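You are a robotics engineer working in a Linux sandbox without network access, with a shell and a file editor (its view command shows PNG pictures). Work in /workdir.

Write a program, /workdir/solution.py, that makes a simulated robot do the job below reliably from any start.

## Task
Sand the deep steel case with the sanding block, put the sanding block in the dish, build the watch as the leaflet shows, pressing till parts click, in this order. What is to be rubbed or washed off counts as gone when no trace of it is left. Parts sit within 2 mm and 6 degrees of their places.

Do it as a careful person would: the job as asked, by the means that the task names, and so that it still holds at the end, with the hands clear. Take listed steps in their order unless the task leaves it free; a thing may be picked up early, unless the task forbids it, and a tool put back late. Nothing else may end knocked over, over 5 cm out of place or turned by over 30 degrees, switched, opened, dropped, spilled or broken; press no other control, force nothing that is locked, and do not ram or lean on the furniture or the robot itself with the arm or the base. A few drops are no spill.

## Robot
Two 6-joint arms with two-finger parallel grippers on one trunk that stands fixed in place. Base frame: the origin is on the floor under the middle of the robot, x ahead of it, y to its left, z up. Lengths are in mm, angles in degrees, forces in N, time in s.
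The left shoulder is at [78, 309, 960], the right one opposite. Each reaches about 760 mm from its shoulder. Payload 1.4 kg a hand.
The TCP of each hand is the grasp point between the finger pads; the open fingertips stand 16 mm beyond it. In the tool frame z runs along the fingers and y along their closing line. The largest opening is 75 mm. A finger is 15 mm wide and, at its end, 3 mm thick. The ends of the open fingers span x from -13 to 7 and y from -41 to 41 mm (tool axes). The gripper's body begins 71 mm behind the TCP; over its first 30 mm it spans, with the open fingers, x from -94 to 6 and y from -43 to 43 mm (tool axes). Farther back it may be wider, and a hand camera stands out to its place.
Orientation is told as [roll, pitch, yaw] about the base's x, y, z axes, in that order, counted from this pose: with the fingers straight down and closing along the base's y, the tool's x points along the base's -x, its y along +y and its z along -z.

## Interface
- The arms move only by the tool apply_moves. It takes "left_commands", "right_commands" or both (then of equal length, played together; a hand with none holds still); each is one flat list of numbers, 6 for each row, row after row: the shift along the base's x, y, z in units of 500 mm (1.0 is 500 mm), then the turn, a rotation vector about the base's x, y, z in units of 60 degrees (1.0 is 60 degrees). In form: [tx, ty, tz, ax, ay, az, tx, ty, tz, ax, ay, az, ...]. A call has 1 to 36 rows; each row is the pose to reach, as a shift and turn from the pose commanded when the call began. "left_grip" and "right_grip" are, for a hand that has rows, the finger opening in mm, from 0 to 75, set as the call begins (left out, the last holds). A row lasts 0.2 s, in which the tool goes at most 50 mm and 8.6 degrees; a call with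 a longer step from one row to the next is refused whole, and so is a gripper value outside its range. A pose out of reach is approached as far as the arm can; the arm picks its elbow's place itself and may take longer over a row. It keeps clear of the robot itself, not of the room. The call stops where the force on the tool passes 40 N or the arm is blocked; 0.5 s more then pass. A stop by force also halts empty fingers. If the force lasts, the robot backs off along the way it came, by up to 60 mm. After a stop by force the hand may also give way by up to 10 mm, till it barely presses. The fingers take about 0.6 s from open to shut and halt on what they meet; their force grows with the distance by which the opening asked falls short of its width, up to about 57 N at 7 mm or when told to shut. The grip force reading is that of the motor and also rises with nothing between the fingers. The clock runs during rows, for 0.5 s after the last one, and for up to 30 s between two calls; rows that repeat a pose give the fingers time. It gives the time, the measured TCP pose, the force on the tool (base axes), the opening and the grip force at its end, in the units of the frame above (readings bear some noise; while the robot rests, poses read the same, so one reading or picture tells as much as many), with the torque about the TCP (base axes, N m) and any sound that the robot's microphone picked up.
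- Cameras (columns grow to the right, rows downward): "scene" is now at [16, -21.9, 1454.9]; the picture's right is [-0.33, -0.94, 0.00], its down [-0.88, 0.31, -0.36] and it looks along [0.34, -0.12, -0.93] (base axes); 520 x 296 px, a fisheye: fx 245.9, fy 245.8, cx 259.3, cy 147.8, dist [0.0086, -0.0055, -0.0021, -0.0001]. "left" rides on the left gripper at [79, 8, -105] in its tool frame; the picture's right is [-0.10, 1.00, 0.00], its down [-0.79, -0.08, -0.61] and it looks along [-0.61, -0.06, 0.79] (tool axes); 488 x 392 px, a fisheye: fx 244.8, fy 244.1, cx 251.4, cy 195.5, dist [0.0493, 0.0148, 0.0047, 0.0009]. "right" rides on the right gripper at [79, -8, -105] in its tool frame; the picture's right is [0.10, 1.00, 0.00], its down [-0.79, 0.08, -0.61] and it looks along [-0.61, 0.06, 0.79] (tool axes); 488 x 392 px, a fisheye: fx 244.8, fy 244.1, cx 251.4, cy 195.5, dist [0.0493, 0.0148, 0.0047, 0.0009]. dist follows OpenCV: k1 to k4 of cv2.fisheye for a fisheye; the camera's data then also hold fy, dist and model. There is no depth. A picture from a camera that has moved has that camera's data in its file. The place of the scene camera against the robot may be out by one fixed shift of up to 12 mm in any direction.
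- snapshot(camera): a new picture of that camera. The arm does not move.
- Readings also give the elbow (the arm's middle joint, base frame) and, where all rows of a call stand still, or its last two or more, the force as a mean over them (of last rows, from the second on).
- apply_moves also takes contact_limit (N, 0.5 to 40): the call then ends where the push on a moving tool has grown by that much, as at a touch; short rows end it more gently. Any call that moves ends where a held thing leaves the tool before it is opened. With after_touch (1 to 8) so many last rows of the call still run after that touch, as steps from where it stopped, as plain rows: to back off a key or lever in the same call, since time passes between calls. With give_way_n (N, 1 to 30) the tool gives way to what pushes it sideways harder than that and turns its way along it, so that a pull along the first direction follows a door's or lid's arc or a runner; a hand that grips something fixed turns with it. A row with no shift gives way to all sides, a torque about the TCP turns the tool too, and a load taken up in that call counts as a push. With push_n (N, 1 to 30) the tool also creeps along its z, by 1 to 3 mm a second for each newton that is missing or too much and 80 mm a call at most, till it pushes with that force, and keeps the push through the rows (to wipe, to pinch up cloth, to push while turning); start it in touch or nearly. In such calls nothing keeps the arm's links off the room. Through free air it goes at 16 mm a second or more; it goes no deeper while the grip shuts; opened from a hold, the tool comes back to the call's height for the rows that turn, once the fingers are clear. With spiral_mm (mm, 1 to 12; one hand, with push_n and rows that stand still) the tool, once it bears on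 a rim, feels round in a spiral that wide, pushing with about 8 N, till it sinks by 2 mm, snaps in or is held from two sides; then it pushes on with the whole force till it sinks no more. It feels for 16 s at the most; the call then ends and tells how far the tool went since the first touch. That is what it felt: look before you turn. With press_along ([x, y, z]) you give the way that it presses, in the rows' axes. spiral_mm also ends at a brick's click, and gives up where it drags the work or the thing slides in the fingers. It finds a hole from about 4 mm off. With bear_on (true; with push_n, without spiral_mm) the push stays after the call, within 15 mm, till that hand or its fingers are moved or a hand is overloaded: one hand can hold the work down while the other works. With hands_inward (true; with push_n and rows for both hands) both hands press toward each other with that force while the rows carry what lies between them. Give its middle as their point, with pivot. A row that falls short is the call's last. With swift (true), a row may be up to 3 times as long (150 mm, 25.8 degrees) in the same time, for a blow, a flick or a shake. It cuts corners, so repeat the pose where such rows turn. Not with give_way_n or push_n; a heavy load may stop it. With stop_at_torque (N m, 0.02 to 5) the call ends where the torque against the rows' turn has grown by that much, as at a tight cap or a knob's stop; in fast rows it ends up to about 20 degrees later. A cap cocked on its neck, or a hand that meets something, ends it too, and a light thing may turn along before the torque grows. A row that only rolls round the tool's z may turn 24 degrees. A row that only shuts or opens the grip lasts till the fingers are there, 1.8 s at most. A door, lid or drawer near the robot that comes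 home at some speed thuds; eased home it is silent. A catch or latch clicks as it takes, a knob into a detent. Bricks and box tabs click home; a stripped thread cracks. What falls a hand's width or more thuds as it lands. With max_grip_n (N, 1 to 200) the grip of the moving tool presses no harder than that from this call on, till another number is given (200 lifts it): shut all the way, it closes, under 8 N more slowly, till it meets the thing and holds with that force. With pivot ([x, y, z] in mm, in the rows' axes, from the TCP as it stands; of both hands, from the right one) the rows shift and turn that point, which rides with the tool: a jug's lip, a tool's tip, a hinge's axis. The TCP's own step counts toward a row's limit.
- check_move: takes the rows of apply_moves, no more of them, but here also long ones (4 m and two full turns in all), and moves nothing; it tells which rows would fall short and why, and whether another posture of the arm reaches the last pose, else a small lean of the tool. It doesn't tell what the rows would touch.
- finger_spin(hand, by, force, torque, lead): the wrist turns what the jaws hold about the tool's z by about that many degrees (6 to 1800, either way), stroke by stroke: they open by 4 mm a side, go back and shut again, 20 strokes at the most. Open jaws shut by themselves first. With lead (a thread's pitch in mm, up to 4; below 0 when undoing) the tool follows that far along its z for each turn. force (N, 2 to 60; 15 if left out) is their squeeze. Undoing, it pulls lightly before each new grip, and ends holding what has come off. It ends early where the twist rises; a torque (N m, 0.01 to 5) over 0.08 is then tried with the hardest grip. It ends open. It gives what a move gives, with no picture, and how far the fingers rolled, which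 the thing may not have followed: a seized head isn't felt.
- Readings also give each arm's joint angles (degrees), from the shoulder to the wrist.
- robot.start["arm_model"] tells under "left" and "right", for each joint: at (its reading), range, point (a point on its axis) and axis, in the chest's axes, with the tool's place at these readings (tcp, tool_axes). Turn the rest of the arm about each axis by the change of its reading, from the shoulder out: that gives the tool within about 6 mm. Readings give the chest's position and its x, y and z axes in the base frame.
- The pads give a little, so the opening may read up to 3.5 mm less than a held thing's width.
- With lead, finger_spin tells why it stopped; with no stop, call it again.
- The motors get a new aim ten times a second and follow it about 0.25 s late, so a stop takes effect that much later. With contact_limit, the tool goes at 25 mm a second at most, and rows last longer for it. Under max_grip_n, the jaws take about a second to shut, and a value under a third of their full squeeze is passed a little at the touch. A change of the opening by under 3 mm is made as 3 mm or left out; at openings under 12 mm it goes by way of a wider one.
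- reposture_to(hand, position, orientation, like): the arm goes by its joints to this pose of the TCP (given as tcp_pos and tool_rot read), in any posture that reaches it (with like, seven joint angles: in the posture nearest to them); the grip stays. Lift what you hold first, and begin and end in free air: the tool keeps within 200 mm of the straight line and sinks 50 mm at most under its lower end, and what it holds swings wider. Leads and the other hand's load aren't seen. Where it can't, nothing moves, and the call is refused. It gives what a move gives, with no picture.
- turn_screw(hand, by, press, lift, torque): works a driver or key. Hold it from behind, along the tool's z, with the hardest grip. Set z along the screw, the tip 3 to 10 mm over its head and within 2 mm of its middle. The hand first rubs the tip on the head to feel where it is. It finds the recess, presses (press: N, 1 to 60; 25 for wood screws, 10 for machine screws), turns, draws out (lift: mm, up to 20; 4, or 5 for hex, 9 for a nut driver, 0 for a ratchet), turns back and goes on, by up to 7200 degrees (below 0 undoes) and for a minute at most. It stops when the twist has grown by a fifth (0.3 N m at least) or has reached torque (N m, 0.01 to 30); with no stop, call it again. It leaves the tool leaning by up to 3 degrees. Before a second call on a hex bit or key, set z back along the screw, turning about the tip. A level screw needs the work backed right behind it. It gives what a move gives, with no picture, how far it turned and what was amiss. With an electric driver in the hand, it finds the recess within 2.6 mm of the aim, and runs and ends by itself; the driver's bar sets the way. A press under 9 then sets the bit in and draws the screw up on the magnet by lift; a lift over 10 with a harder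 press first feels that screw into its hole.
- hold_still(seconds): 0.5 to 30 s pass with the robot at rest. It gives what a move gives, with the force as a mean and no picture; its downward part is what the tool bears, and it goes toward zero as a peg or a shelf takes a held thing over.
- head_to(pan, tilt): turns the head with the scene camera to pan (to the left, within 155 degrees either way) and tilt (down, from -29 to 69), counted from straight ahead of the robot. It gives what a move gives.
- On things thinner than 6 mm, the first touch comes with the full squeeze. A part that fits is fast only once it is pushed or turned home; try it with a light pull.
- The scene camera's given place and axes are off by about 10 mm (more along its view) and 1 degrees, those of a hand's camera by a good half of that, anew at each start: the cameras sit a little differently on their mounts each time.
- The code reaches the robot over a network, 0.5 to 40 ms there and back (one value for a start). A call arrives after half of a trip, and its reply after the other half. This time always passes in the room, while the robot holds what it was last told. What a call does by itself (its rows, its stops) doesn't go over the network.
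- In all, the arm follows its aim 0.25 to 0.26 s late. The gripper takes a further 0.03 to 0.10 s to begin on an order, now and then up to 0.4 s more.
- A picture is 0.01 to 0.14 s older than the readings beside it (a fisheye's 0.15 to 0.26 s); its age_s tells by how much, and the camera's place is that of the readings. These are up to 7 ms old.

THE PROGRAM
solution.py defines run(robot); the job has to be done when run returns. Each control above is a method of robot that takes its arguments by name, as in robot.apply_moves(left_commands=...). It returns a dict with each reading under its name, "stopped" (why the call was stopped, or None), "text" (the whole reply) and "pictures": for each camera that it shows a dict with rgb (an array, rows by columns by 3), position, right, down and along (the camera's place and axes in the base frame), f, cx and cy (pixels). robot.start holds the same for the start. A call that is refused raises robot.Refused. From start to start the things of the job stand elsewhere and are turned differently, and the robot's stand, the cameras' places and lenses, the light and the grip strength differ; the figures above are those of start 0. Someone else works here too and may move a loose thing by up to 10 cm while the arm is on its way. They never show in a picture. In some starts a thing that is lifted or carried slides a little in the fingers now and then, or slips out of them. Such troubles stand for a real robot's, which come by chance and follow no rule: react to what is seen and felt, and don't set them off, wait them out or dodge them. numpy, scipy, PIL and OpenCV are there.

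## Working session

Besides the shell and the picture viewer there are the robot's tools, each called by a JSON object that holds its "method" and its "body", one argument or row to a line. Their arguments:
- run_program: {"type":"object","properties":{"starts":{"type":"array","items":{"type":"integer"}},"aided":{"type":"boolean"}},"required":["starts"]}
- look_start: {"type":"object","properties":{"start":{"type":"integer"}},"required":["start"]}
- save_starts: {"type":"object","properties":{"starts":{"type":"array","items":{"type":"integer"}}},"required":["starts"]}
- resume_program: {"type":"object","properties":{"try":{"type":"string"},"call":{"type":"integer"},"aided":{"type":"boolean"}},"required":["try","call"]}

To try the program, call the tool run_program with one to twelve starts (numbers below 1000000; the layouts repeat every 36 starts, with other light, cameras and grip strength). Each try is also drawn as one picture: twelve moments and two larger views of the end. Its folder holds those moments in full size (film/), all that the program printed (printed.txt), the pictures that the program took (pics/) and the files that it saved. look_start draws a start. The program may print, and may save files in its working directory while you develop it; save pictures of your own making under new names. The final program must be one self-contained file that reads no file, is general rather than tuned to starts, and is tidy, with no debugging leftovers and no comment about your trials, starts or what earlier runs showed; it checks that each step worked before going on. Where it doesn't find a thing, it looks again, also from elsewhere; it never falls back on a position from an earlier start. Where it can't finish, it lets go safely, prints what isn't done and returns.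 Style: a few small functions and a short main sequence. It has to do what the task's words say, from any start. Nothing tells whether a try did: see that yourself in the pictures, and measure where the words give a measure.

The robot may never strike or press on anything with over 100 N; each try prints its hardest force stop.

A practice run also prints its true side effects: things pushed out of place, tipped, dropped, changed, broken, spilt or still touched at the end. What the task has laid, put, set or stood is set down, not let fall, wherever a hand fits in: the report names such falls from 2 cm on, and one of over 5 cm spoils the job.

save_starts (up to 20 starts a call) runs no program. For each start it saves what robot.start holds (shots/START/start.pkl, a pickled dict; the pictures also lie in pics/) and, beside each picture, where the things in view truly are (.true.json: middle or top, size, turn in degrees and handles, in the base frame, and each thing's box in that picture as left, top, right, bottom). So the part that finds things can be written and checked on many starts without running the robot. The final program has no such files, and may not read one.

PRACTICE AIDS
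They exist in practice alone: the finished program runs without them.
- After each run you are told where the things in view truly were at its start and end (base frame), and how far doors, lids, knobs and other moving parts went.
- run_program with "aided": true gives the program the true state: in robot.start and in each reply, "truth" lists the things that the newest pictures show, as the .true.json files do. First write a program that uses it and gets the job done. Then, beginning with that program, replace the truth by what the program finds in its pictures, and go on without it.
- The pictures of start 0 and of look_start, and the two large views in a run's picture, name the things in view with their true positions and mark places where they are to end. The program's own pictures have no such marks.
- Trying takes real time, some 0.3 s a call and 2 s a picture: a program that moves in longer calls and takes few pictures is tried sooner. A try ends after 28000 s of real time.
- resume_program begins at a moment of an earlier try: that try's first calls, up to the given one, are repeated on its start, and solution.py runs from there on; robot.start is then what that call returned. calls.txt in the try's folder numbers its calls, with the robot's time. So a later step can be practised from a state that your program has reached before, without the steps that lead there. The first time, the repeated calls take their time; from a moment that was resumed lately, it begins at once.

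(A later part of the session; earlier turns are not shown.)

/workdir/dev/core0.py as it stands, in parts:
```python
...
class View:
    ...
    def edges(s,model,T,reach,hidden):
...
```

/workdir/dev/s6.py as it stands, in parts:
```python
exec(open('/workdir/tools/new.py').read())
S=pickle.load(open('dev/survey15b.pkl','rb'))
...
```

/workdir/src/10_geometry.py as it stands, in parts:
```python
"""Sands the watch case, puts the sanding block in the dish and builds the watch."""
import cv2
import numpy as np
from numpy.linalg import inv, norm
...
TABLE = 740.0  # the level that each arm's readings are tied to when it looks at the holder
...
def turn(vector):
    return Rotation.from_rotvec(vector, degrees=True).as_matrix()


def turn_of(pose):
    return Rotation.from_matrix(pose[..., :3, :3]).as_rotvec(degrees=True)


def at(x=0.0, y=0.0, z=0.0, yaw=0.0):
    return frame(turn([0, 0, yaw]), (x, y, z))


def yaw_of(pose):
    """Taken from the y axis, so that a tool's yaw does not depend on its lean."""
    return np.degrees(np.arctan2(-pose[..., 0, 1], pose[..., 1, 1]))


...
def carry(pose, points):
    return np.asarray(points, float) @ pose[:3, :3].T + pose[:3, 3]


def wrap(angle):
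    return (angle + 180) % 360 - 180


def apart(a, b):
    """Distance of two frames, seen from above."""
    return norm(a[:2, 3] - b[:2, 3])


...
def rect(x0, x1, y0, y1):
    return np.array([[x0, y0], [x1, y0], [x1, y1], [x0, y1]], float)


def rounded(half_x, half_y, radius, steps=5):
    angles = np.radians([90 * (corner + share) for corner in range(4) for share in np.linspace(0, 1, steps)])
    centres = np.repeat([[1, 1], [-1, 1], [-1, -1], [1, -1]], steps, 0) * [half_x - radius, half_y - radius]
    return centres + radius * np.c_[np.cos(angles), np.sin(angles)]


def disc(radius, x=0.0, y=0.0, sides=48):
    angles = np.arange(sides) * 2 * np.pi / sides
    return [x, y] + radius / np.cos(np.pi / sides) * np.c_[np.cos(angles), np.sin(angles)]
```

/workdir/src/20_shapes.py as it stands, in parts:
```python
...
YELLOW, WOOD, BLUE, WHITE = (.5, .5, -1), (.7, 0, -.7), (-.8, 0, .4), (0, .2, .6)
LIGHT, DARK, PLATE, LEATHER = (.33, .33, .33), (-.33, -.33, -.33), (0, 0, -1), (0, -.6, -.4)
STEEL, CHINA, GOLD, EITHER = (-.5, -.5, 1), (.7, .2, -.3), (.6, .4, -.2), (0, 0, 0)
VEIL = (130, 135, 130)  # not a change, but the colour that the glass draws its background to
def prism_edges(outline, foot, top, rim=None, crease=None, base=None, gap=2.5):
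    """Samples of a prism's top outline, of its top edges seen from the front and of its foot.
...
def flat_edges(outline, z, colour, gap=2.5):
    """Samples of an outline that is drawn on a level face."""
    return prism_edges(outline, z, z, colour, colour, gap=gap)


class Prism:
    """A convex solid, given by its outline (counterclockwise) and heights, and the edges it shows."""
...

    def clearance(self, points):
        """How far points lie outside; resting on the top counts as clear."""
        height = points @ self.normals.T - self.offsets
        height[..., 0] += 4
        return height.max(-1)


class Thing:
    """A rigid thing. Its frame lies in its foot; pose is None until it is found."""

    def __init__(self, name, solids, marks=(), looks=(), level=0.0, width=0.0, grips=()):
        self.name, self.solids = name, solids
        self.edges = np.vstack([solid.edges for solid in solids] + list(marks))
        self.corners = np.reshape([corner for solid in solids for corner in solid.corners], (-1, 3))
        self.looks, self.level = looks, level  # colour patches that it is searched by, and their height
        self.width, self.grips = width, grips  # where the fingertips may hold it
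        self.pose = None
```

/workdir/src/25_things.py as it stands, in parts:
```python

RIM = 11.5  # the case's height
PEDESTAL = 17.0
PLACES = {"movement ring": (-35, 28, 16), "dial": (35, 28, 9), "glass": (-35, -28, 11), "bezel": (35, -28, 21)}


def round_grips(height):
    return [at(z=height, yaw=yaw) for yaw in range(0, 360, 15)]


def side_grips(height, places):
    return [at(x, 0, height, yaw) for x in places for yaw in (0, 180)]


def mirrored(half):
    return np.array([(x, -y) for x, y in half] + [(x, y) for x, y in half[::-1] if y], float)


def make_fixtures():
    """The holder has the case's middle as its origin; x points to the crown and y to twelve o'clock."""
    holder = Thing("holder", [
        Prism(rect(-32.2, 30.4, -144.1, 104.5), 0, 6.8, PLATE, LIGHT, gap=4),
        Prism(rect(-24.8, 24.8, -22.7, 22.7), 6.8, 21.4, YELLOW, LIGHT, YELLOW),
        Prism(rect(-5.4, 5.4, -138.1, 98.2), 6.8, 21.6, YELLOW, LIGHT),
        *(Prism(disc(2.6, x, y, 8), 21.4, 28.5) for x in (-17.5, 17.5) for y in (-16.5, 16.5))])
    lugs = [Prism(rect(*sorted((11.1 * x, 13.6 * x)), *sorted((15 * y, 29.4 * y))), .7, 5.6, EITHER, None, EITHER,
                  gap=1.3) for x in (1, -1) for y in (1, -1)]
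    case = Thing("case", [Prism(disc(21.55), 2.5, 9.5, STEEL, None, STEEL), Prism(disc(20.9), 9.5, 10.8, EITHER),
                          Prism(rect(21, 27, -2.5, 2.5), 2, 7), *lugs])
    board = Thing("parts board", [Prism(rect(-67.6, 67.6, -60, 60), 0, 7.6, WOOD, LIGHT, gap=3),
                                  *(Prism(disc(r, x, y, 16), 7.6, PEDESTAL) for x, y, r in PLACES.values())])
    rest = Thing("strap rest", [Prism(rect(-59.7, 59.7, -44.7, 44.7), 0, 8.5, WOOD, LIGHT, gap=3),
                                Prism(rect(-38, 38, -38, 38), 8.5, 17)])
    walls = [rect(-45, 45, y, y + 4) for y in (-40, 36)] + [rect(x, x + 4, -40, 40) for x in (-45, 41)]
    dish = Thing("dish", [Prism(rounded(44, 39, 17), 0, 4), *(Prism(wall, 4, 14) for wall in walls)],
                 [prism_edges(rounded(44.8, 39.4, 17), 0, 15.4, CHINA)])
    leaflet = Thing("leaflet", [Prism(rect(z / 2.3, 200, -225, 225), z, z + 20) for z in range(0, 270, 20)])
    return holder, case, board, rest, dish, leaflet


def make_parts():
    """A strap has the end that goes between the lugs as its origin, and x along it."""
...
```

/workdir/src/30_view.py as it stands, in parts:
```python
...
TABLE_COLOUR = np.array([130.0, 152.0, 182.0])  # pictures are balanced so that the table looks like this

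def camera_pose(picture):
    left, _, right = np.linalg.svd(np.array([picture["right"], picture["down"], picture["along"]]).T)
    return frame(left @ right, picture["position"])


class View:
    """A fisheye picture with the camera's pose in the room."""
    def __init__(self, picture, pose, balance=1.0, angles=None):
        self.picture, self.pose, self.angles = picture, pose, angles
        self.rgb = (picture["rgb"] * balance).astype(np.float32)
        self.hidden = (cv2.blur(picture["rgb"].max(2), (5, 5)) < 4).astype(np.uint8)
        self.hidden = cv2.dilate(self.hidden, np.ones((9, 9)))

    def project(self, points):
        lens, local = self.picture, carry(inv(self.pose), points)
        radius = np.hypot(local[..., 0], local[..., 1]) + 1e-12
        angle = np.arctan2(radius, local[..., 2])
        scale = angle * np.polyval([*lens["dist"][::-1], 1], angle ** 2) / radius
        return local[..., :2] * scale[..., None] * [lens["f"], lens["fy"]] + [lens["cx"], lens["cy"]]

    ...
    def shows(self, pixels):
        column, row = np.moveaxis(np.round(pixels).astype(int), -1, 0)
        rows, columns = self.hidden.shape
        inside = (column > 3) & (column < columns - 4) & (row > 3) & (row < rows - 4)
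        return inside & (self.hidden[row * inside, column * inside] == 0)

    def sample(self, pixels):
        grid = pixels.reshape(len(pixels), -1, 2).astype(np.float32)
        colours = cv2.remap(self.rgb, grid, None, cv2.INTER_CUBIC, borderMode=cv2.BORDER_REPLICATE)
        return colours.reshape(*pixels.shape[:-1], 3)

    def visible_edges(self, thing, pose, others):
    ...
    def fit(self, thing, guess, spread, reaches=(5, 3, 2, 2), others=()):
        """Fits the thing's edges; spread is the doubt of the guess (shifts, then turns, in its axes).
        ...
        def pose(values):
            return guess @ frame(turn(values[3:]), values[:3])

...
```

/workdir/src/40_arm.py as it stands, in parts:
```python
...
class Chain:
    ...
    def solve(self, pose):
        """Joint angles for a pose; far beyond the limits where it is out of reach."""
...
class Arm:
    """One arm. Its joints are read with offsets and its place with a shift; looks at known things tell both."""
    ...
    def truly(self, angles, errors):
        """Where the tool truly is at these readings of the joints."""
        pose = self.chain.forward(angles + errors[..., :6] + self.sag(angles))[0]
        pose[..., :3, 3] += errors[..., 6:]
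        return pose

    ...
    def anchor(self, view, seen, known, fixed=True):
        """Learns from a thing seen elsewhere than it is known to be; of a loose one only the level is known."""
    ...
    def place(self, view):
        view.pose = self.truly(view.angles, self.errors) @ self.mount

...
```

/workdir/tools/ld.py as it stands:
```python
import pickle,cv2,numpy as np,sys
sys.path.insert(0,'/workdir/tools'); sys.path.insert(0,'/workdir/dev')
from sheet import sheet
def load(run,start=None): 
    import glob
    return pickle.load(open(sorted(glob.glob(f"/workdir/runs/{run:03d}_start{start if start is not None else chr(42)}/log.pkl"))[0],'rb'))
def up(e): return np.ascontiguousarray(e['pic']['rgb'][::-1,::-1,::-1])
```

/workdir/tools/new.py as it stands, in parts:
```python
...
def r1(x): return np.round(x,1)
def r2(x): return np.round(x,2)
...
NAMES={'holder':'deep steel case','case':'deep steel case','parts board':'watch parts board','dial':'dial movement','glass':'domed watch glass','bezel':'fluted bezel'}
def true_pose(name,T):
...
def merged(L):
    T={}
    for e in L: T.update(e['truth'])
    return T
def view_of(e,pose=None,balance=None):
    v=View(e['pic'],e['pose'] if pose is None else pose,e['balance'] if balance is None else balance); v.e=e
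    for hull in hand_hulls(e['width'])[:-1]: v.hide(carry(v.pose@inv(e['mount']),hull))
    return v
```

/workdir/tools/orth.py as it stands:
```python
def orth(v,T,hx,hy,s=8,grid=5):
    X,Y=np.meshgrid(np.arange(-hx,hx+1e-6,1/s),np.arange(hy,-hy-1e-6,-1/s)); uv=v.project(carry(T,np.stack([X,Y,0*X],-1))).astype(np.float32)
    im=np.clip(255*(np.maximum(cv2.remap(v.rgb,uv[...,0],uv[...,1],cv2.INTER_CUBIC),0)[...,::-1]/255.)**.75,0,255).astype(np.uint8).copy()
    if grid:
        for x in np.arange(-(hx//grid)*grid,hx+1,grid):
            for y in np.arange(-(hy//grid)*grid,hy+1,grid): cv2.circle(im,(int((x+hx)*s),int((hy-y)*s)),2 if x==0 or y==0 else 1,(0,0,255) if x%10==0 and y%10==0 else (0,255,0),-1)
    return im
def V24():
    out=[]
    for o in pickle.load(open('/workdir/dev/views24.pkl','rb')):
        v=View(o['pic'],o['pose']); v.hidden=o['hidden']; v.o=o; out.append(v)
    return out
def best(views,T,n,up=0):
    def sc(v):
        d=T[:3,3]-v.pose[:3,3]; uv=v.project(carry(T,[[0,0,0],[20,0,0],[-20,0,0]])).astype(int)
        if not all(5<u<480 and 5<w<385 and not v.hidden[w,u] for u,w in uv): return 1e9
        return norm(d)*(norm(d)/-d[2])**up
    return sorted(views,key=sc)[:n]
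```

View /workdir/v/a.png

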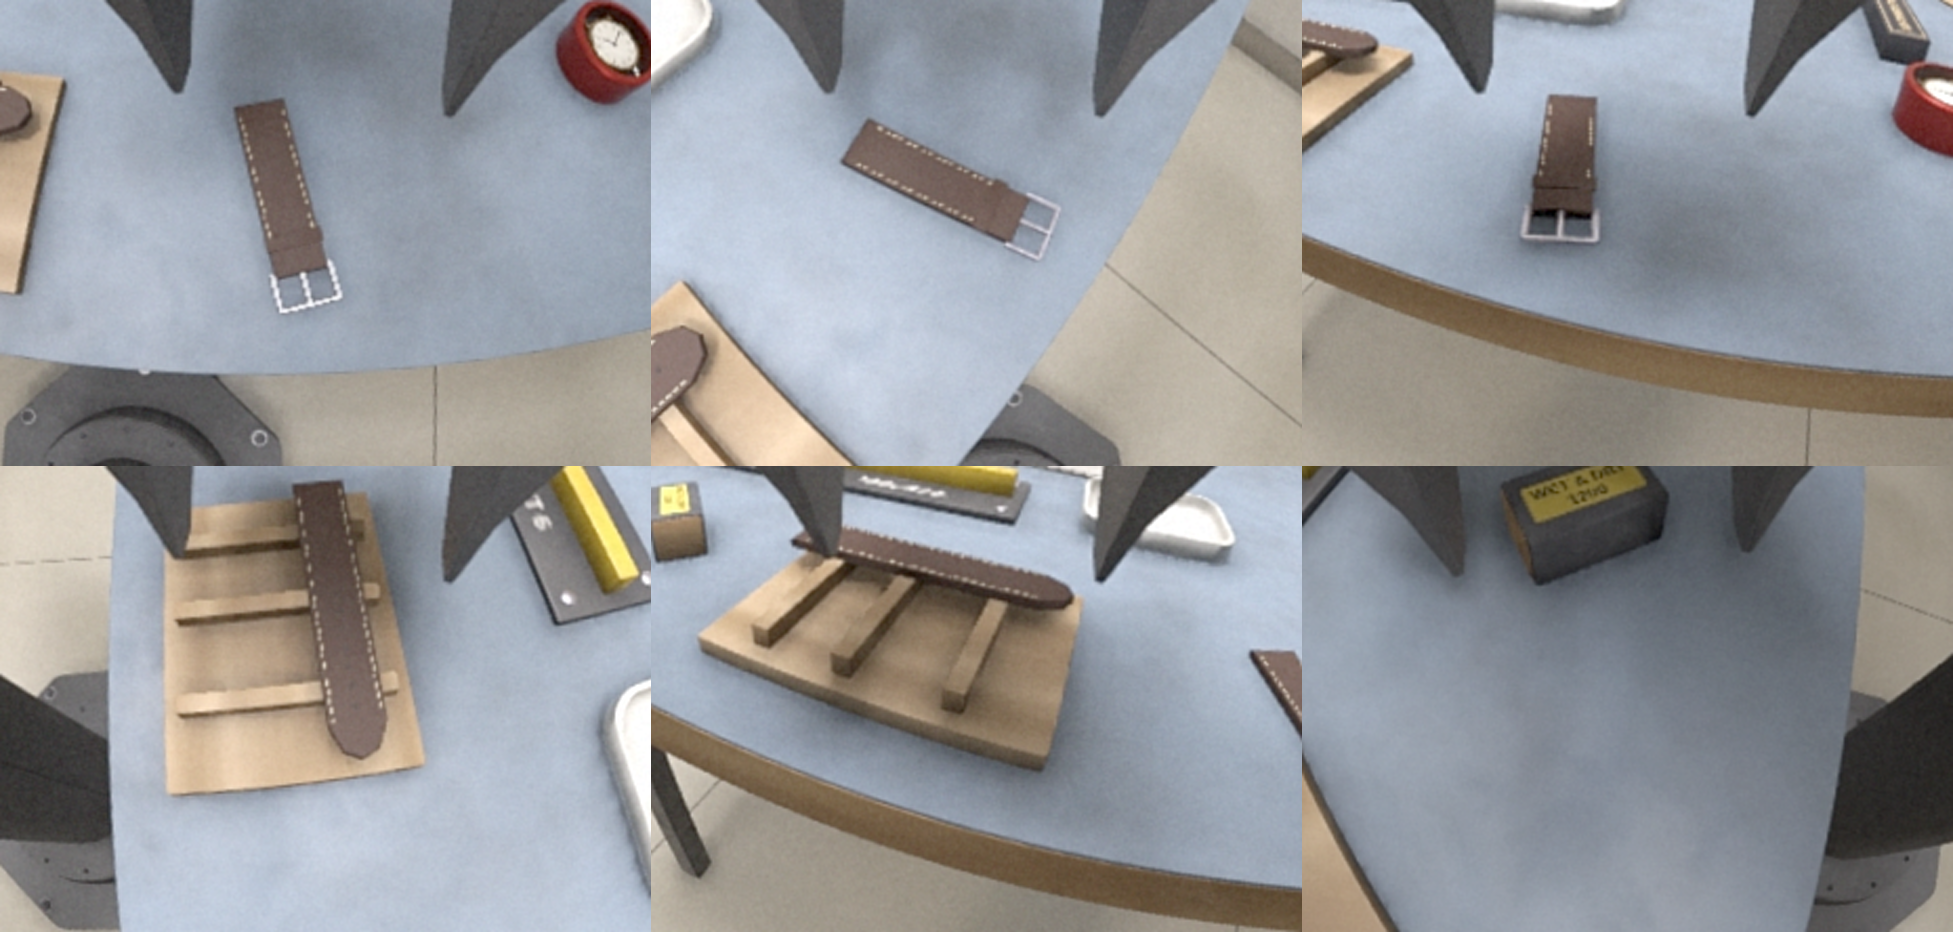

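```bash
cd /workdir; python3 - <<'E'
s=open('src/20_shapes.py').read()
a=s.index('    def clearance(self, points):'); b=s.index('class Thing:')
s=s[:a].rstrip()+'\n\n\n'+'''def spots(outline, gap=5):
    """Points along an outline."""
    return prism_edges(outline, 0, 0, EITHER, gap=gap)[:, :2]


class Thing:
    """A rigid thing. Its frame lies in its foot; pose is None until it is found.

    It is searched at these yaws by its looks: (material, outline) pairs at the given height. The
    material lies along each outline but the last, which runs around the thing and is free of it.
    """

    def __init__(self, name, solids, marks=(), looks=(), height=0.0, yaws=(0,), width=0.0, grips=()):
        self.name, self.solids = name, solids
        self.edges = np.vstack([solid.edges for solid in solids] + list(marks))
        self.corners = np.reshape([corner for solid in solids for corner in solid.corners], (-1, 3))
        self.looks = [(material, spots(outline)) for material, outline in looks]
        self.height, self.yaws = height, yaws
        self.width, self.grips = width, grips  # where the fingertips may hold it
        self.pose = None
'''
open('src/20_shapes.py','w').write(s)
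open('src/25_things.py','w').write('''

RIM = 11.5  # the case's height
PEDESTALS = [at(x, y, 17) for x in (-35, 35) for y in (-28, 28)]
HALF_TURN, FULL_TURN = range(0, 180, 6), range(0, 360, 6)


def round_grips(height):
    return [at(z=height, yaw=yaw) for yaw in range(0, 360, 15)]


def side_grips(height, places):
    return [at(x, 0, height, yaw) for x in places for yaw in (0, 180)]


def mirrored(half):
    return np.array([(x, -y) for x, y in half] + [(x, y) for x, y in half[::-1] if y], float)


def make_holder():
    """The holder has the case's middle as its origin; x points to the crown and y to twelve o'clock."""
    holder = Thing("holder", [
        Prism(rect(-32.2, 30.4, -144.1, 104.5), 0, 6.8, PLATE, LIGHT, gap=4),
        Prism(rect(-24.8, 24.8, -22.7, 22.7), 6.8, 21.4, YELLOW, LIGHT, YELLOW),
        Prism(rect(-5.4, 5.4, -138.1, 98.2), 6.8, 21.6, YELLOW, LIGHT),
        *(Prism(disc(2.6, x, y, 8), 21.4, 28.5) for x in (-17.5, 17.5) for y in (-16.5, 16.5))],
        looks=[("yellow", rect(-2, 2, -130, -35)), ("yellow", rect(-2, 2, 35, 90)), ("yellow", rect(-45, 18, -150, 110))],
        height=19, yaws=range(0, 360, 3))
    lugs = [Prism(rect(*sorted((11.1 * x, 13.6 * x)), *sorted((15 * y, 29.4 * y))), .7, 5.6, EITHER, None, EITHER,
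                  gap=1.3) for x in (1, -1) for y in (1, -1)]
    case = Thing("case", [Prism(disc(21.55), 2.5, 9.5, STEEL, None, STEEL), Prism(disc(20.9), 9.5, 10.8, EITHER),
                          Prism(rect(21, 27, -2.5, 2.5), 2, 7), *lugs])
    return holder, case


def make_trays():
    board = Thing("parts board", [Prism(rect(-67.6, 67.6, -60, 60), 0, 7.6, WOOD, LIGHT, gap=3),
                                  *(Prism(disc(14, *place[:2, 3], 16), 7.6, 17) for place in PEDESTALS)],
                  looks=[("wood", rect(-62, 62, -54, 54)), ("wood", rect(-76, 76, -69, 69))], height=7, yaws=HALF_TURN)
    rest = Thing("strap rest", [Prism(rect(-59.7, 59.7, -44.7, 44.7), 0, 8.5, WOOD, LIGHT, gap=3),
                                Prism(rect(-42, 42, -38, 38), 8.5, 17)],
                 looks=[("wood", rect(-54, 54, -39, 39)), ("wood", rect(-68, 68, -54, 54))], height=8, yaws=HALF_TURN)
    walls = [rect(-45, 45, y, y + 4) for y in (-40, 36)] + [rect(x, x + 4, -40, 40) for x in (-45, 41)]
    dish = Thing("dish", [Prism(rounded(44, 39, 17), 0, 4), *(Prism(wall, 4, 14) for wall in walls)],
                 [prism_edges(rounded(44.8, 39.4, 17), 0, 15.4, CHINA)],
                 [("white", rounded(39, 34, 14)), ("white", rounded(56, 51, 24))], 13, HALF_TURN)
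    return board, rest, dish


def make_block():
    return Thing("sanding block", [Prism(rect(-21.3, 21.3, -12.3, 12.3), 0, 22, PLATE)],
                 [flat_edges(rect(-17.3, 17.3, -6.8, 6.8), 22, YELLOW, 1.5)],
                 [("yellow", rect(-14, 14, -4, 4)), ("dark", rect(-20, 20, -11, 11)), ("yellow", rect(-23, 23, -13, 13))],
                 22, HALF_TURN, 25, side_grips(6, [0]))


def make_round_parts():
    def looks(material, radius, around):
        return [(material, disc(radius, sides=16)), (material, disc(around, sides=16))]

    yaws = range(0, 360, 90)
    ring = Thing("movement ring", [Prism(disc(18.7), 0, 4.1, WHITE, WHITE)], [flat_edges(disc(14.35)[::-1], 4.1, WHITE)],
                 looks("white", 16.5, 24), 4, yaws, 37, round_grips(.8))
    dial = Thing("dial", [Prism(disc(18.05), 5.2, 6.35, BLUE, BLUE), Prism(disc(13, sides=16), 0, 5.2)], [],
                 looks("blue", 16, 23), 6, yaws, 36.5, round_grips(2.8))
    glass = Thing("glass", [Prism(disc(20.35), 1.4, 3.7, VEIL, None, VEIL)], [],
                  looks("glass", 17, 25), 3, yaws, 39.5, round_grips(.3))
    bezel = Thing("bezel", [Prism(disc(22.7), 0, 6.3, EITHER)], [flat_edges(disc(18.75)[::-1], 6.8, GOLD)],
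                  looks("wood", 20.5, 28), 6, yaws, 46, round_grips(2.2))
    return ring, dial, glass, bezel


def make_straps():
    """A strap has the end that goes between the lugs as its origin, and x along it."""
    def strap(name, half, length, marks, places):
        looks = [("leather", rect(20, 50, -4, 4)), ("leather", rect(3, length - 3, -5, 5)),
                 ("leather", rect(-7, length + 9, -16, 16))]
        return Thing(name, [Prism(mirrored(half), 0, 3.6, LEATHER, None, LEATHER, gap=2)], marks, looks, 3, FULL_TURN,
                     20, side_grips(-1.5, places))

    buckle = [prism_edges(rect(69, 85, -11.5, 11.5), 0, 2.6, EITHER, gap=1.5),
              *(flat_edges(rect(71, 83.3, y, y + 9)[::-1], 2.6, EITHER, 1.5) for y in (-9.8, .8))]
    return (strap("buckle strap", [(0, 10), (70, 9)], 70, buckle, [27, 37, 46]),
            strap("tail strap", [(0, 10), (100.5, 9.3), (106.5, 7.7), (111.5, 4.5), (113.5, 0)], 110, [], [27, 45, 65, 85]))
''')
s=open('src/30_view.py').read()
s=s.replace('''

def camera_pose''','''# Each material's log(red / green), log(blue / green) and log(green), and how much these vary
MATERIALS = {"table": ((-.13, .16, 5.0), (.04, .05, .35)), "yellow": ((.02, -.7, 5.3), (.08, .2, .4)),
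             "dark": ((-.03, .05, 4.4), (.04, .07, .3)), "wood": ((.13, -.2, 5.0), (.05, .07, .35)),
             "leather": ((.16, -.02, 4.35), (.06, .06, .3)), "white": ((-.03, .03, 5.45), (.04, .05, .2)),
             "blue": ((-.3, .45, 4.4), (.11, .13, .35)), "glass": ((.02, -.07, 5.0), (.04, .05, .15))}


def colour_balance(views):
    """The gain that gives the table, the bluest of the large things in view, its colour."""
    colours = np.vstack([view.picture["rgb"][view.hidden == 0][::7] for view in views]) + 1.0
    colours = colours[colours.sum(1) > 200]
    blueness = (colours[:, 2] - colours[:, 0]) / colours.sum(1)
    return TABLE_COLOUR / np.median(colours[blueness > np.percentile(blueness, 85)], 0)


def camera_pose''',1)
s=s.replace('''        self.picture, self.pose, self.angles = picture, pose, angles
        self.rgb = (picture["rgb"] * balance).astype(np.float32)
''','''        self.picture, self.pose, self.balance, self.angles = picture, pose, balance, angles
''')
s=s.replace('''    def project(self, points):''','''    @cached_property
    def rgb(self):
        return (self.picture["rgb"] * self.balance).astype(np.float32)

    @cached_property
    def materials(self):
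        """For each material, how likely each pixel is of it."""
        red, green, blue = np.log(cv2.GaussianBlur(self.rgb, (0, 0), .6) + 8).transpose(2, 0, 1)
        colour = np.dstack([red - green, blue - green, green])
        likeness = np.array([(1 + (((colour - mean) / spread) ** 2).sum(2) / 4) ** -3
                             for mean, spread in MATERIALS.values()], np.float32)
        return dict(zip(MATERIALS, likeness / (likeness.sum(0) + .004)))

    def project(self, points):''')
s=s.replace('''    def sample(self, pixels):
        grid = pixels.reshape(len(pixels), -1, 2).astype(np.float32)
        colours = cv2.remap(self.rgb, grid, None, cv2.INTER_CUBIC, borderMode=cv2.BORDER_REPLICATE)
        return colours.reshape(*pixels.shape[:-1], 3)
''','''    def sharpness(self, points):
        """How many pixels a square millimetre of a level face covers there."""
        sight = self.pose[:3, 3] - points
        return self.shows(self.project(points)) * self.picture["f"] ** 2 * sight[..., 2] / norm(sight, axis=-1) ** 3

    def sample(self, pixels, image=None):
        return cv2.remap(self.rgb if image is None else image, pixels.astype(np.float32), None, cv2.INTER_CUBIC,
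                         borderMode=cv2.BORDER_REPLICATE)
''')
open('src/30_view.py','w').write(s)
s=open('src/10_geometry.py').read()
s=s.replace('import cv2\n','from functools import cached_property\n\nimport cv2\n',1)
open('src/10_geometry.py','w').write(s)
open('src/35_search.py','w').write('''

# ------------------------------------------------------------------ searching

CELL = 2.0
GRID = np.stack(np.meshgrid(np.arange(100, 800, CELL), np.arange(-650, 550, CELL), indexing="ij"), -1)


def cells(points):
    """Indices of the map's cells under these points."""
    index = np.clip((points[..., :2] - GRID[0, 0]) / CELL + .5, 0, np.subtract(GRID.shape[:2], 1)).astype(int)
    return index[..., 0], index[..., 1]


def material_maps(views, z, materials):
    """Maps of how likely each material is at this height, mostly from the view that shows a place best."""
    points = np.dstack([GRID, np.full(GRID.shape[:2], z)])
    weights = [view.sharpness(points) ** 3 for view in views]
    pixels = [view.project(points) for view in views]
    return {material: (sum(weight * view.sample(where, view.materials[material])
                           for view, weight, where in zip(views, weights, pixels)) + 3e-5) / (sum(weights) + 1e-4)
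            for material in materials}


def likely_poses(views, thing, z, count):
    """The poses at this height where the colours are most like the thing's, with their scores."""
    maps = material_maps(views, z + thing.height, {material for material, _ in thing.looks})
    material, points = thing.looks[0]
    starts = GRID[maps[material] > .5]
    starts, found = starts[::len(starts) // 4000 + 1], []
    for yaw in thing.yaws:
        spin = turn([0, 0, yaw])[:2, :2].T
        origins = starts - points[0] @ spin
        shares = [maps[material][cells(origins[:, None] + spots @ spin)].mean(1) for material, spots in thing.looks]
        found.append(np.c_[origins, np.full(len(origins), yaw), np.prod(shares[:-1], 0) * (1 - shares[-1]) ** 2])
    found, best = np.vstack(found), []
    while len(best) < count and found[:, 3].max(initial=0) > .1:
        x, y, yaw, score = found[found[:, 3].argmax()]
        best.append((at(x, y, z, yaw), score))
        turned = abs(wrap(found[:, 2] - yaw)) * (len(thing.yaws) > 4)
        found = found[(norm(found[:, :2] - [x, y], axis=1) > 12) | (turned > 20)]
    return best


def best_view(views, thing, pose):
    points = carry(pose, thing.edges[::5, :3])
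    return max(views, key=lambda view: np.sqrt(view.sharpness(points).clip(0)).mean() * np.mean(view.sharpness(points) > 0) ** 2)
''')
s=open('tools/new.py').read()
s=s.replace("v=View(e['pic'],e['pose'] if pose is None else pose,e['balance'] if balance is None else balance); v.e=e","v=View(e['pic'],e['pose'] if pose is None else pose,e['balance'] if balance is None else balance,e.get('angles')); v.e=e")
s+='''
_START0=pickle.load(open('/workdir/shots/0/start.pkl','rb'))
def fake_arm(side,mount):
    f=Arm.find_mount; Arm.find_mount=lambda s,p:mount
    a=Arm(type('R',(),{'start':_START0}),side); Arm.find_mount=f; return a
'''
open('tools/new.py','w').write(s)
E
cat > dev/s7.py <<'E'
exec(open('/workdir/tools/new.py').read())
import time
holder,case=make_holder(); board,rest,dish=make_trays(); block=make_block(); ring,dial,glass,bezel=make_round_parts(); buckle,tail=make_straps()
OUT={}
for n in range(36,48):
    L=load(15,n); T=merged(L); H=true_pose('holder',T); holder.pose=None; views=[]; t0=time.time()
    for side in ('left','right'):
        E=[e for e in L if e['side']==side]; arm=fake_arm(side,E[0]['mount']); V=[]
        for e in E:
            e['angles']=arm.chain.solve(e['read']); V.append(view_of(e,arm.truly(e['angles'],arm.errors)@arm.mount))
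        g=colour_balance(V)
        for v in V: v.balance=g
        found=[]
        for v in (V[2],V[1],V[3],V[0]):
            arm.place(v)
            guesses=[p for p,s in likely_poses([v],holder,TABLE,3)] if not found else [holder.pose]
            fits=[v.fit(holder,p,(10,10,10,3,3,3),(12,8,5,3,2,2)) for p in guesses]
            if not fits: continue
            p,q=max(fits,key=lambda f:f[1])
            if q>.65:
                if holder.pose is None: holder.pose=at(*p[:2,3],TABLE,15*round(yaw_of(p)/15))
                d=inv(holder.pose)@p; found.append((r2(q),r1(d[:3,3]))); arm.anchor(v,p,holder.pose)
        for v in V: arm.place(v)
        print(n,side,r2(g),r1(holder.pose[:3,3]-H[:3,3]),*[f'{q} {d}' for q,d in found],r1(arm.errors)); views+=V
    OUT[n]=(views,holder.pose,T)
    for v in views: v.__dict__.pop('materials',None); v.__dict__.pop('rgb',None)
print(time.time()-t0)
pickle.dump({n:([v.__dict__ for v in V],h,T) for n,(V,h,T) in OUT.items()},open('dev/survey15c.pkl','wb'))
E
python3 dev/s7.py
```

```text
36 left [0.78 0.84 0.9 ] [-11.6   6.8   0. ] 0.74 [0.  0.  2.8] 0.81 [ 3.6 -4.3  2.1] [-0.2 -1.9  1.2 -1.7  1.6 -3.8 -6.   3.5 -8.7]
36 right [0.88 0.9  0.92] [-11.6   6.8   0. ] 0.85 [  1.9 -13.1 -10.3] 0.79 [ 0.4  0.3 -1.1] [  0.2  -2.4   1.   -1.4   0.5   1.9 -13.6   7.1  -1. ]
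37 left [0.92 0.97 1.05] [4.  8.3 0. ] 0.78 [  0.    0.  -12.5] 0.71 [ 1.8 -1.3 -0.3] 0.87 [ 0.8 -1.2  0.1] 0.73 [ 1.5 -1.2 -6.5] [-0.6 -1.9  1.1 -0.3 -1.6 -1.5  2.7  9.   6.1]
37 right [0.96 1.01 1.12] [4.  8.3 0. ] 0.84 [ -7.1 -21.7  -2.7] 0.84 [ 2.4  4.3 -0.6] 0.79 [-1.1 -0.5  1.8] 0.94 [-0.6  2.8  0.6] [-0.7 -1.7  0.9 -1.6 -1.4 -0.5 -0.4  7.   2.3]
38 left [1.05 1.05 1.06] [ -0.4 -20.    0. ] 0.87 [0.  0.  8.6] 0.85 [ 0.7  3.6 -3. ] 0.66 [-1.2 -5.   0.4] 0.97 [ 0.6 -4.6 -0.1] [ -0.1  -1.7   1.5   3.3   0.9   3.5  16.9 -15.3  -0.2]
38 right [0.86 0.88 0.89] [ -0.4 -20.    0. ] 0.84 [ 3.3 12.6 -4.6] 0.82 [-0.5 -0.5 -3.4] 0.68 [-1.4  2.9  4.7] [ -0.9  -2.1   1.1   0.7  -2.3  -0.1   5.3 -21.4  -1.8]
39 left [1.12 1.09 1.09] [ 3.9 -4.3  0. ] 0.84 [0. 0. 2.] 0.81 [ 1.2  3.7 -3.6] [-0.7 -2.1  1.3  1.8 -1.3 -0.4 14.  -3.  -1.2]
39 right [0.88 0.93 0.93] [ 3.9 -4.3  0. ] 0.81 [-4.3 27.1  3.4] 0.76 [-1.1  0.2  4.6] [  0.3  -2.2   1.2   1.7   2.7  -0.9  11.  -11.9  -1.5]
40 left [0.84 0.89 0.94] [20.8  6.5  0. ] 0.79 [ 0.   0.  -3.8] 0.72 [ 4.1  3.1 -8.9] 0.68 [-0.1 -6.3  0.1] [-0.3 -1.8  1.3  0.3 -1.  -5.2 19.2  9.8  3.4]
40 right [1.17 0.92 0.82] [20.8  6.5  0. ] 0.82 [-25.3   6.7  -6.1] 0.77 [ 4.5  1.3 -3.8] 0.76 [-1.9  8.4 -2.7] [ 0.1 -1.8  1.4  1.4  3.6 -4.  26.  10.5  6.8]
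41 left [0.88 0.99 1.1 ] [ 9.9 -2.5  0. ] 0.83 [ 0.   0.  -2.9] 0.73 [ 0.6 -0.6  3.3] 0.93 [ 0.5  1.7 -0.5] 0.83 [ 0.  -5.6 -7.5] [-0.4 -1.4  1.2  1.8 -1.2 -0.6 18.7 -0.5  4.7]
41 right [0.95 1.05 1.17] [ 9.9 -2.5  0. ] 0.75 [ -4.5 -24.5  -0.3] [-29.5  -1.5   1.9  12.2  15.1 147.8 -84.6 165.7   5.5]
42 left [0.81 0.86 0.93] [0.6 0.2 0. ] 0.84 [ 0.   0.  -1.9] 0.84 [ 0.1 -2.6 -4.1] 0.78 [-1.7 -3.4  1.6] 0.85 [ 1.4 -1.6 -1.4] [-0.9 -1.3  1.2  0.7 -0.   1.8  6.  -0.   5.6]
42 right [0.78 0.84 0.91] [0.6 0.2 0. ] 0.78 [ -5.9 -12.5 -12.3] 0.65 [ 1.8  6.4 -0.7] 0.71 [ 4.2  5.6 -3.6] [  1.   -2.3   1.1  -2.6   0.8   0.  -12.4  -4.8   8.1]Traceback (most recent call last):
  File "/workdir/dev/s7.py", line 24, in <module>
    print(n,side,r2(g),r1(holder.pose[:3,3]-H[:3,3]),*[f'{q} {d}' for q,d in found],r1(arm.errors)); views+=V
                          ~~~~~~~~~~~^^^^^^
TypeError: 'NoneType' object is not subscriptable
```

```bash
cd /workdir; python3 - <<'E'
s=open('src/25_things.py').read()
s=s.replace('''        *(Prism(disc(2.6, x, y, 8), 21.4, 28.5) for x in (-17.5, 17.5) for y in (-16.5, 16.5))],''','''        Prism(disc(22.5, sides=16), 22, 34), *(Prism(rect(x - 2, x + 2, -30, 30), 22, 28) for x in (-12, 12)),
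        *(Prism(disc(2.6, x, y, 8), 21.4, 28.5) for x in (-17.5, 17.5) for y in (-16.5, 16.5))],''')
s=s.replace("yaws=range(0, 360, 3))","yaws=range(-45, 46, 3))")
open('src/25_things.py','w').write(s)
s=open('dev/s7.py').read()
s=s.replace("for side in ('left','right'):","for side in ('left','right')[::-1 if n==43 else 1]:").replace("if not found else","if not found else")
open('dev/s7.py','w').write(s)
E
python3 dev/s7.py; cat > dev/s8.py <<'E'
exec(open('/workdir/tools/new.py').read())
import time
holder,case=make_holder(); board,rest,dish=make_trays(); block=make_block(); ring,dial,glass,bezel=make_round_parts(); buckle,tail=make_straps()
D=pickle.load(open('dev/survey15c.pkl','rb'))
for n,(VV,h,T) in D.items():
    V=[]
    for d in VV: v=View.__new__(View); v.__dict__.update(d); V.append(v)
    W=h@inv(true_pose('holder',T)); t0=time.time()
    for t,levels,spread in ((board,[0],(5,5,2,.5,.5,5)),(rest,[0],(5,5,2,.5,.5,5)),(dish,[0],(5,5,2,.5,.5,5)),(block,[0],(5,5,2,.5,.5,5)),(tail,[0,17],(5,5,4,3,5,5)),(buckle,[0,17],(5,5,6,5,15,5))):
        res=[]
        for z in levels:
            for p,s in likely_poses(V,t,TABLE+z,4):
                v=best_view(V,t,p); f,q=v.fit(t,p,spread,(6,4,3,2,2)); res.append((q*s**.5,s,q,f,V.index(v)))
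        res.sort(key=lambda r:-r[0]); tp=true_pose(t.name,T); 
        if not res: print(n,t.name,'NONE'); continue
        if tp is None: continue
        tp=W@tp; f=res[0][3]; d=inv(tp)@f; sym=360 if t in(tail,buckle) else 180
        wrong=[r for r in res if apart(r[3],f)>8 or abs((yaw_of(r[3])-yaw_of(f)+sym/2)%sym-sym/2)>15]
        bad=norm(d[:2,3])>4 or abs((yaw_of(d)+sym/2)%sym-sym/2)>4
        if bad or res[0][0]<.5 or (wrong and wrong[0][0]>.8*res[0][0]) or t is buckle: print(n,f'{t.name:14s} s {res[0][1]:.2f} q {res[0][2]:.2f} v{res[0][4]}',r1(d[:3,3]),r1(turn_of(d)),'next',wrong and r2(wrong[0][1:3]),'true tilt',T[NAMES.get(t.name,t.name)].get('tilt'),'BAD'*bad)
print(time.time()-t0)
E
python3 dev/s8.py
```

```text
36 left [0.78 0.84 0.9 ] [-11.7   6.8   0. ] 0.89 [0.  0.  2.9] 0.92 [ 3.6 -4.2  2. ] [-0.2 -2.   1.2 -1.7  1.6 -3.9 -6.1  3.5 -8.8]
36 right [0.88 0.9  0.92] [-11.7   6.8   0. ] 0.97 [  1.9 -13.1 -10.3] 0.91 [ 0.3  0.1 -0.9] 0.75 [-1.2  1.6  0.5] [  0.3  -2.5   1.   -1.1   0.5   2.  -11.    5.7  -1.2]
37 left [0.92 0.97 1.05] [3.5 8.9 0. ] 0.83 [  0.    0.  -11.4] 0.79 [ 2.3 -0.9 -0.4] 0.95 [ 0.9 -2.1 -0.4] 0.84 [ 2.1 -1.3 -6.9] [-0.6 -1.9  1.2 -0.5 -1.7 -1.5  2.6 10.1  5.7]
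37 right [0.96 1.01 1.12] [3.5 8.9 0. ] 0.92 [ -6.6 -22.2  -2.8] 0.92 [ 2.5  4.3 -0.6] 0.95 [-1.1 -0.6  1.8] 0.95 [-0.7  2.9  0.7] [-0.7 -1.7  0.9 -1.5 -1.4 -0.5 -0.8  7.6  2.3]
38 left [1.05 1.05 1.06] [ -0.3 -20.    0. ] 0.96 [0.  0.  8.5] 0.96 [ 0.7  3.5 -3.2] 0.75 [-1.5 -5.   1. ] 0.97 [ 0.4 -4.3  0.2] [ -0.1  -1.7   1.5   3.4   0.9   3.4  17.2 -15.9  -0.5]
38 right [0.86 0.88 0.89] [ -0.3 -20.    0. ] 0.95 [ 3.2 12.6 -4.6] 0.94 [-0.6 -0.6 -3.4] 0.83 [-1.6  2.9  4.9] [ -0.9  -2.1   1.1   0.8  -2.3  -0.1   5.5 -21.1  -1.9]
39 left [1.12 1.09 1.09] [ 3.9 -4.2  0. ] 0.97 [0. 0. 2.] 0.95 [ 1.2  3.7 -3.7] [-0.7 -2.1  1.3  1.8 -1.3 -0.4 13.8 -2.9 -1.3]
39 right [0.88 0.93 0.93] [ 3.9 -4.2  0. ] 0.92 [-4.4 27.   3.5] 0.87 [-1.2 -0.1  4.7] [  0.3  -2.3   1.2   1.7   2.7  -0.9  11.4 -12.2  -1.8]
40 left [0.84 0.89 0.94] [21.   6.3  0. ] 0.91 [ 0.   0.  -4.2] 0.83 [ 4.1  2.9 -8.6] 0.74 [-0.1 -6.1 -0.1] [-0.3 -1.8  1.3  0.3 -1.  -5.2 19.3  9.3  3.9]
40 right [1.17 0.92 0.82] [21.   6.3  0. ] 0.95 [-25.5   7.   -6.2] 0.88 [ 4.4  1.4 -3.5] 0.87 [-2.   8.1 -1.5] [-0.  -1.8  1.3  1.5  3.4 -4.2 26.9  9.9  6.5]
41 left [0.88 0.99 1.1 ] [ 9.9 -2.5  0. ] 0.93 [ 0.  0. -3.] 0.79 [ 0.4 -0.1  3.7] 0.93 [ 0.6  1.9 -0.7] 0.93 [ 0.2 -6.4 -8.1] [-0.3 -1.4  1.2  1.8 -1.2 -0.6 19.  -0.4  4.8]
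41 right [0.95 1.05 1.17] [ 9.9 -2.5  0. ] 0.8 [-2.7 15.3  0.9] 0.83 [ 0.4  1.2 -1.7] 0.9 [ 0.2  2.8 -1.5] 0.81 [ 0.8  4.5 -1.5] [ 0.1 -1.   1.4  2.7  1.1 -0.4 22.3 -2.7  7.9]
42 left [0.81 0.86 0.93] [0.6 0.3 0. ] 0.92 [ 0.   0.  -1.9] 0.92 [ 0.1 -2.7 -4.3] 0.92 [-1.5 -3.4  1.3] 0.95 [ 1.3 -1.4 -1.4] [-0.9 -1.2  1.2  0.7 -0.   1.8  5.8  0.   6. ]
42 right [0.78 0.84 0.91] [0.6 0.3 0. ] 0.84 [ -4.9  -9.9 -15. ] 0.7 [0.5 6.7 3.9] 0.75 [ 4.7  1.6 -3.9] 0.68 [ 0.6  3.8 -7.1] [  0.7  -2.    1.   -2.6   0.6  -0.1 -13.4  -5.7  11.9]
43 right [0.77 0.8  0.85] [2.7 6.6 0. ] 0.96 [ 0.   0.  -2.3] 0.84 [ 2.6  0.  -6.2] 0.7 [-0.8  7.9  0.4] [-0.8 -1.8  1.4  1.3 -0.5  0.8  9.4  2.6  5. ]
43 left [0.76 0.79 0.83] [2.7 6.6 0. ] 0.67 [ 18.  -21.1  12.5] 0.77 [ 3.   1.  -3.8] [-0.8 -1.7  1.5  1.8 -0.3 -2.8  2.  13.3 -4.9]
44 left [0.9  0.92 0.96] [ 4.1 -2.6  0. ] 0.97 [ 0.   0.  -3.3] 0.92 [ 1.  -1.9 -5.5] 0.91 [-0.3 -8.5  2.4] 0.97 [-0.2  1.9 -3.6] [-0.1 -1.8  1.5  1.5 -1.5  0.5 16.7  7.1  4. ]
44 right [0.93 0.97 1.03] [ 4.1 -2.6  0. ] 0.95 [ -6.1 -10.   -5.7] 0.96 [ 2.7  1.9 -1.6] 0.96 [-2.7  0.6  3.3] 0.92 [-0.2  2.7 -0.4] [-1.  -2.   0.9 -1.  -1.3 -2.3  1.5 -0.1 -0.2]
45 left [0.72 0.78 0.86] [-6.1  0.7  0. ] 0.95 [ 0.   0.  -3.6] 0.92 [-0.4 -1.9 -5.6] 0.9 [-2.5 -4.3  3.8] 0.84 [ 4.  -6.6 -3.7] [-1.4 -1.1  1.1 -0.5  0.9  2.8 -9.5 -2.6  7.5]
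45 right [0.96 1.01 1.11] [-6.1  0.7  0. ] 0.99 [-11.4   1.5   1.5] 0.95 [-2.2  0.2  2.1] 0.97 [-0.8  1.   1.7] 0.91 [ 0.4  3.5 -2.2] [ 0.5 -2.1  1.1 -0.4  3.4  2.7 -4.9  4.5 -1.8]
46 left [0.83 0.86 0.93] [ 0.7 -1.7  0. ] 0.95 [ 0.  0. -4.] 0.97 [-0.  -0.4 -4.3] 0.95 [ 0.  -7.3  0. ] 0.96 [ 0.8  3.2 -1.5] [ 0.3 -2.2  1.5  1.6 -0.9  1.4 12.9  5.6  2.6]
46 right [0.95 0.98 1.07] [ 0.7 -1.7  0. ] 0.97 [ -1.7 -11.2  -4.6] 0.96 [ 4.6  1.7 -0.6] 0.96 [-3.8  2.1  3.7] 0.97 [-0.9  4.  -1.6] [-1.3 -2.   1.  -0.9 -1.6 -2.6 -1.7  0.8 -1. ]
47 left [0.91 0.93 0.99] [5.1 0.1 0. ] 0.92 [ 0.   0.  -1.1] 0.96 [ 2.4  1.6 -3.8] 0.97 [-0.2 -6.2  1.3] [-0.1 -1.9  1.4  0.7 -0.8 -1.  10.5  4.8  0.9]
47 right [0.95 0.99 1.06] [5.1 0.1 0. ] 0.94 [-3.3 10.8  2.2] 0.89 [ 1.2 -1.9 -2.6] 0.84 [ 1.7  3.1 -1.7] [-0.  -1.8  1.4  2.2  1.3 -0.5 15.   2.7  2.5]
0.8194911479949951Traceback (most recent call last):
  File "/workdir/dev/s8.py", line 20, in <module>
    if bad or res[0][0]<.5 or (wrong and wrong[0][0]>.8*res[0][0]) or t is buckle: print(n,f'{t.name:14s} s {res[0][1]:.2f} q {res[0][2]:.2f} v{res[0][4]}',r1(d[:3,3]),r1(turn_of(d)),'next',wrong and r2(wrong[0][1:3]),'true tilt',T[NAMES.get(t.name,t.name)].get('tilt'),'BAD'*bad)
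                                                                                                                                                                                                                                                                              ~~~~~^~~~
TypeError: can't multiply sequence by non-int of type 'numpy.bool'
```

```bash
cd /workdir; sed -i "s/'BAD'\*bad/'BAD'*int(bad)/; s/norm(d\[:2,3\])>4/norm(d[:2,3])>7/" dev/s8.py; python3 dev/s8.py
```

```text
36 buckle strap   s 0.90 q 0.66 v6 [ 2.6 -2.7 -1. ] [ 1.3 -2.4  1.9] next [0.9  0.52] true tilt 0 
37 strap rest     s 0.67 q 0.86 v4 [ 0.9 -0.8  0.8] [  -0.1   -0.3 -179.6] next [0.65 0.76] true tilt 0 
37 tail strap     s 0.84 q 0.73 v4 [-0.4 -2.1  0.1] [-0.2 -0.4  0.4] next [0.84 0.6 ] true tilt 0 
37 buckle strap   s 0.83 q 0.64 v4 [-1.3  3.5 -0.4] [-0.7 -3.3 -1.8] next [0.83 0.56] true tilt 0 
38 tail strap     s 0.76 q 0.75 v5 [ 0.4 -2.  -1.3] [-0.2 -0.9 -0.2] next [0.76 0.65] true tilt 0 
38 buckle strap   s 0.88 q 0.53 v2 [68.6  0.8  1.5] [-14.    1.  177.6] next [0.88 0.51] true tilt 0 BAD
39 strap rest     s 0.70 q 0.95 v6 [ 9.2 -1.8 -0.8] [  -0.4    0.1 -178.5] next [0.6 0.8] true tilt 0 BAD
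39 dish           s 0.86 q 1.00 v2 [-0.3 -4.5 -0.5] [ 0.   0.  -0.1] next [0.84 0.85] true tilt 0 
39 tail strap     s 0.70 q 0.82 v6 [ 8.9 -3.8 -1.4] [-0.3 -0.   1.4] next [0.69 0.68] true tilt 0 BAD
39 buckle strap   s 0.80 q 0.70 v5 [-9.   8.1  1.1] [ -1.3 -10.3   0.1] next [0.82 0.49] true tilt 7 BAD
40 strap rest     s 0.71 q 0.94 v5 [ 9.  -3.1  4.3] [ -0.2   0.  179.8] next [0.63 0.73] true tilt 0 BAD
40 sanding block  s 0.34 q 1.00 v5 [4.6 7.5 1.2] [  -0.1   -0.1 -179.9] next [0.21 0.62] true tilt 0 BAD
40 tail strap     s 0.77 q 0.87 v5 [ 8.3 -2.7  0. ] [-0.5 -1.6 -0.8] next [0.75 0.73] true tilt 0 BAD
40 buckle strap   s 0.65 q 0.61 v5 [75.2  9.4  8. ] [ 11.1  -0.5 178.3] next [0.65 0.59] true tilt 27 BAD
41 tail strap     s 0.79 q 0.81 v7 [ 2.1 -3.2 -0.1] [ 0.2 -1.5 -0.9] next [0.8  0.73] true tilt 0 
41 buckle strap   s 0.85 q 0.64 v7 [ 0.4 -3.1 -2. ] [0.3 5.1 0.1] next [0.71 0.6 ] true tilt 0 
42 strap rest     s 0.66 q 0.80 v0 [-334.  -160.5    0.6] [  0.1  -0.  -90. ] next [0.63 0.7 ] true tilt 0 BAD
42 dish           s 0.65 q 0.71 v6 [ 7.1 -7.4 -0.5] [ -0.   -0.  -90.6] next [0.74 0.66] true tilt 0 BAD
42 tail strap     s 0.72 q 0.74 v7 [ 7.9 -0.5  2.6] [ 0.5 -0.9 -0.6] next [0.71 0.67] true tilt 0 BAD
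42 buckle strap   s 0.77 q 0.56 v7 [ 8.2 -6.3  2.3] [  0.3 -11.7  -1.2] next [0.62 0.58] true tilt 10 BAD
43 strap rest     s 0.75 q 1.00 v1 [ 6.8 -3.1  2.7] [   0.3   -0.3 -179.8] next [0.58 0.78] true tilt 0 BAD
43 tail strap     s 0.74 q 0.83 v1 [ 6.2 -3.7  0.2] [-0.2 -0.8 -0.2] next [0.76 0.69] true tilt 0 BAD
43 buckle strap   s 0.88 q 0.68 v2 [-6.7  2.1  0.6] [ 0.6  2.2 -0.5] next [0.64 0.72] true tilt 0 BAD
44 tail strap     s 0.79 q 0.76 v4 [ 0.1 -1.4 -1.1] [-0.3 -2.1 -0.6] next [0.77 0.7 ] true tilt 0 
44 buckle strap   s 0.90 q 0.67 v6 [-3.   0.5 -2.3] [ 0.6 -9.1  0.5] next [0.9  0.47] true tilt 0 
45 sanding block  s 0.55 q 1.00 v2 [-7.   4.4  1.2] [  0.   -0.  179.8] next [0.28 0.44] true tilt 0 BAD
45 tail strap     s 0.73 q 0.68 v7 [113.3   1.3  -0.3] [  -1.9    0.6 -178.5] next [0.74 0.51] true tilt 0 BAD
45 buckle strap   s 0.89 q 0.62 v5 [ 3.6 -2.3  3.2] [-2.2  3.   0.5] next [0.89 0.57] true tilt 0 
46 strap rest     s 0.57 q 0.76 v2 [-289.5   68.7    1.6] [  0.2   0.  113.6] next [0.62 0.72] true tilt 0 BAD
46 tail strap     s 0.73 q 0.67 v6 [ 4.2  0.3 -1.3] [-0.1 -0.8 -0.1] next [0.59 0.63] true tilt 0 
46 buckle strap   s 0.68 q 0.56 v5 [-13.2  37.    7.9] [-1.7  1.2 92.8] next [0.61 0.52] true tilt 0 BAD
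47 tail strap     s 0.73 q 0.86 v5 [ 0.7 -2.8 -2.2] [-0.1  1.7  0.1] next [0.65 0.85] true tilt 0 
47 buckle strap   s 0.65 q 0.66 v5 [ 5.1  4.3 -1.6] [ 1.2  6.3 -2.4] next [0.63 0.57] true tilt 0 
4.628741025924683
```

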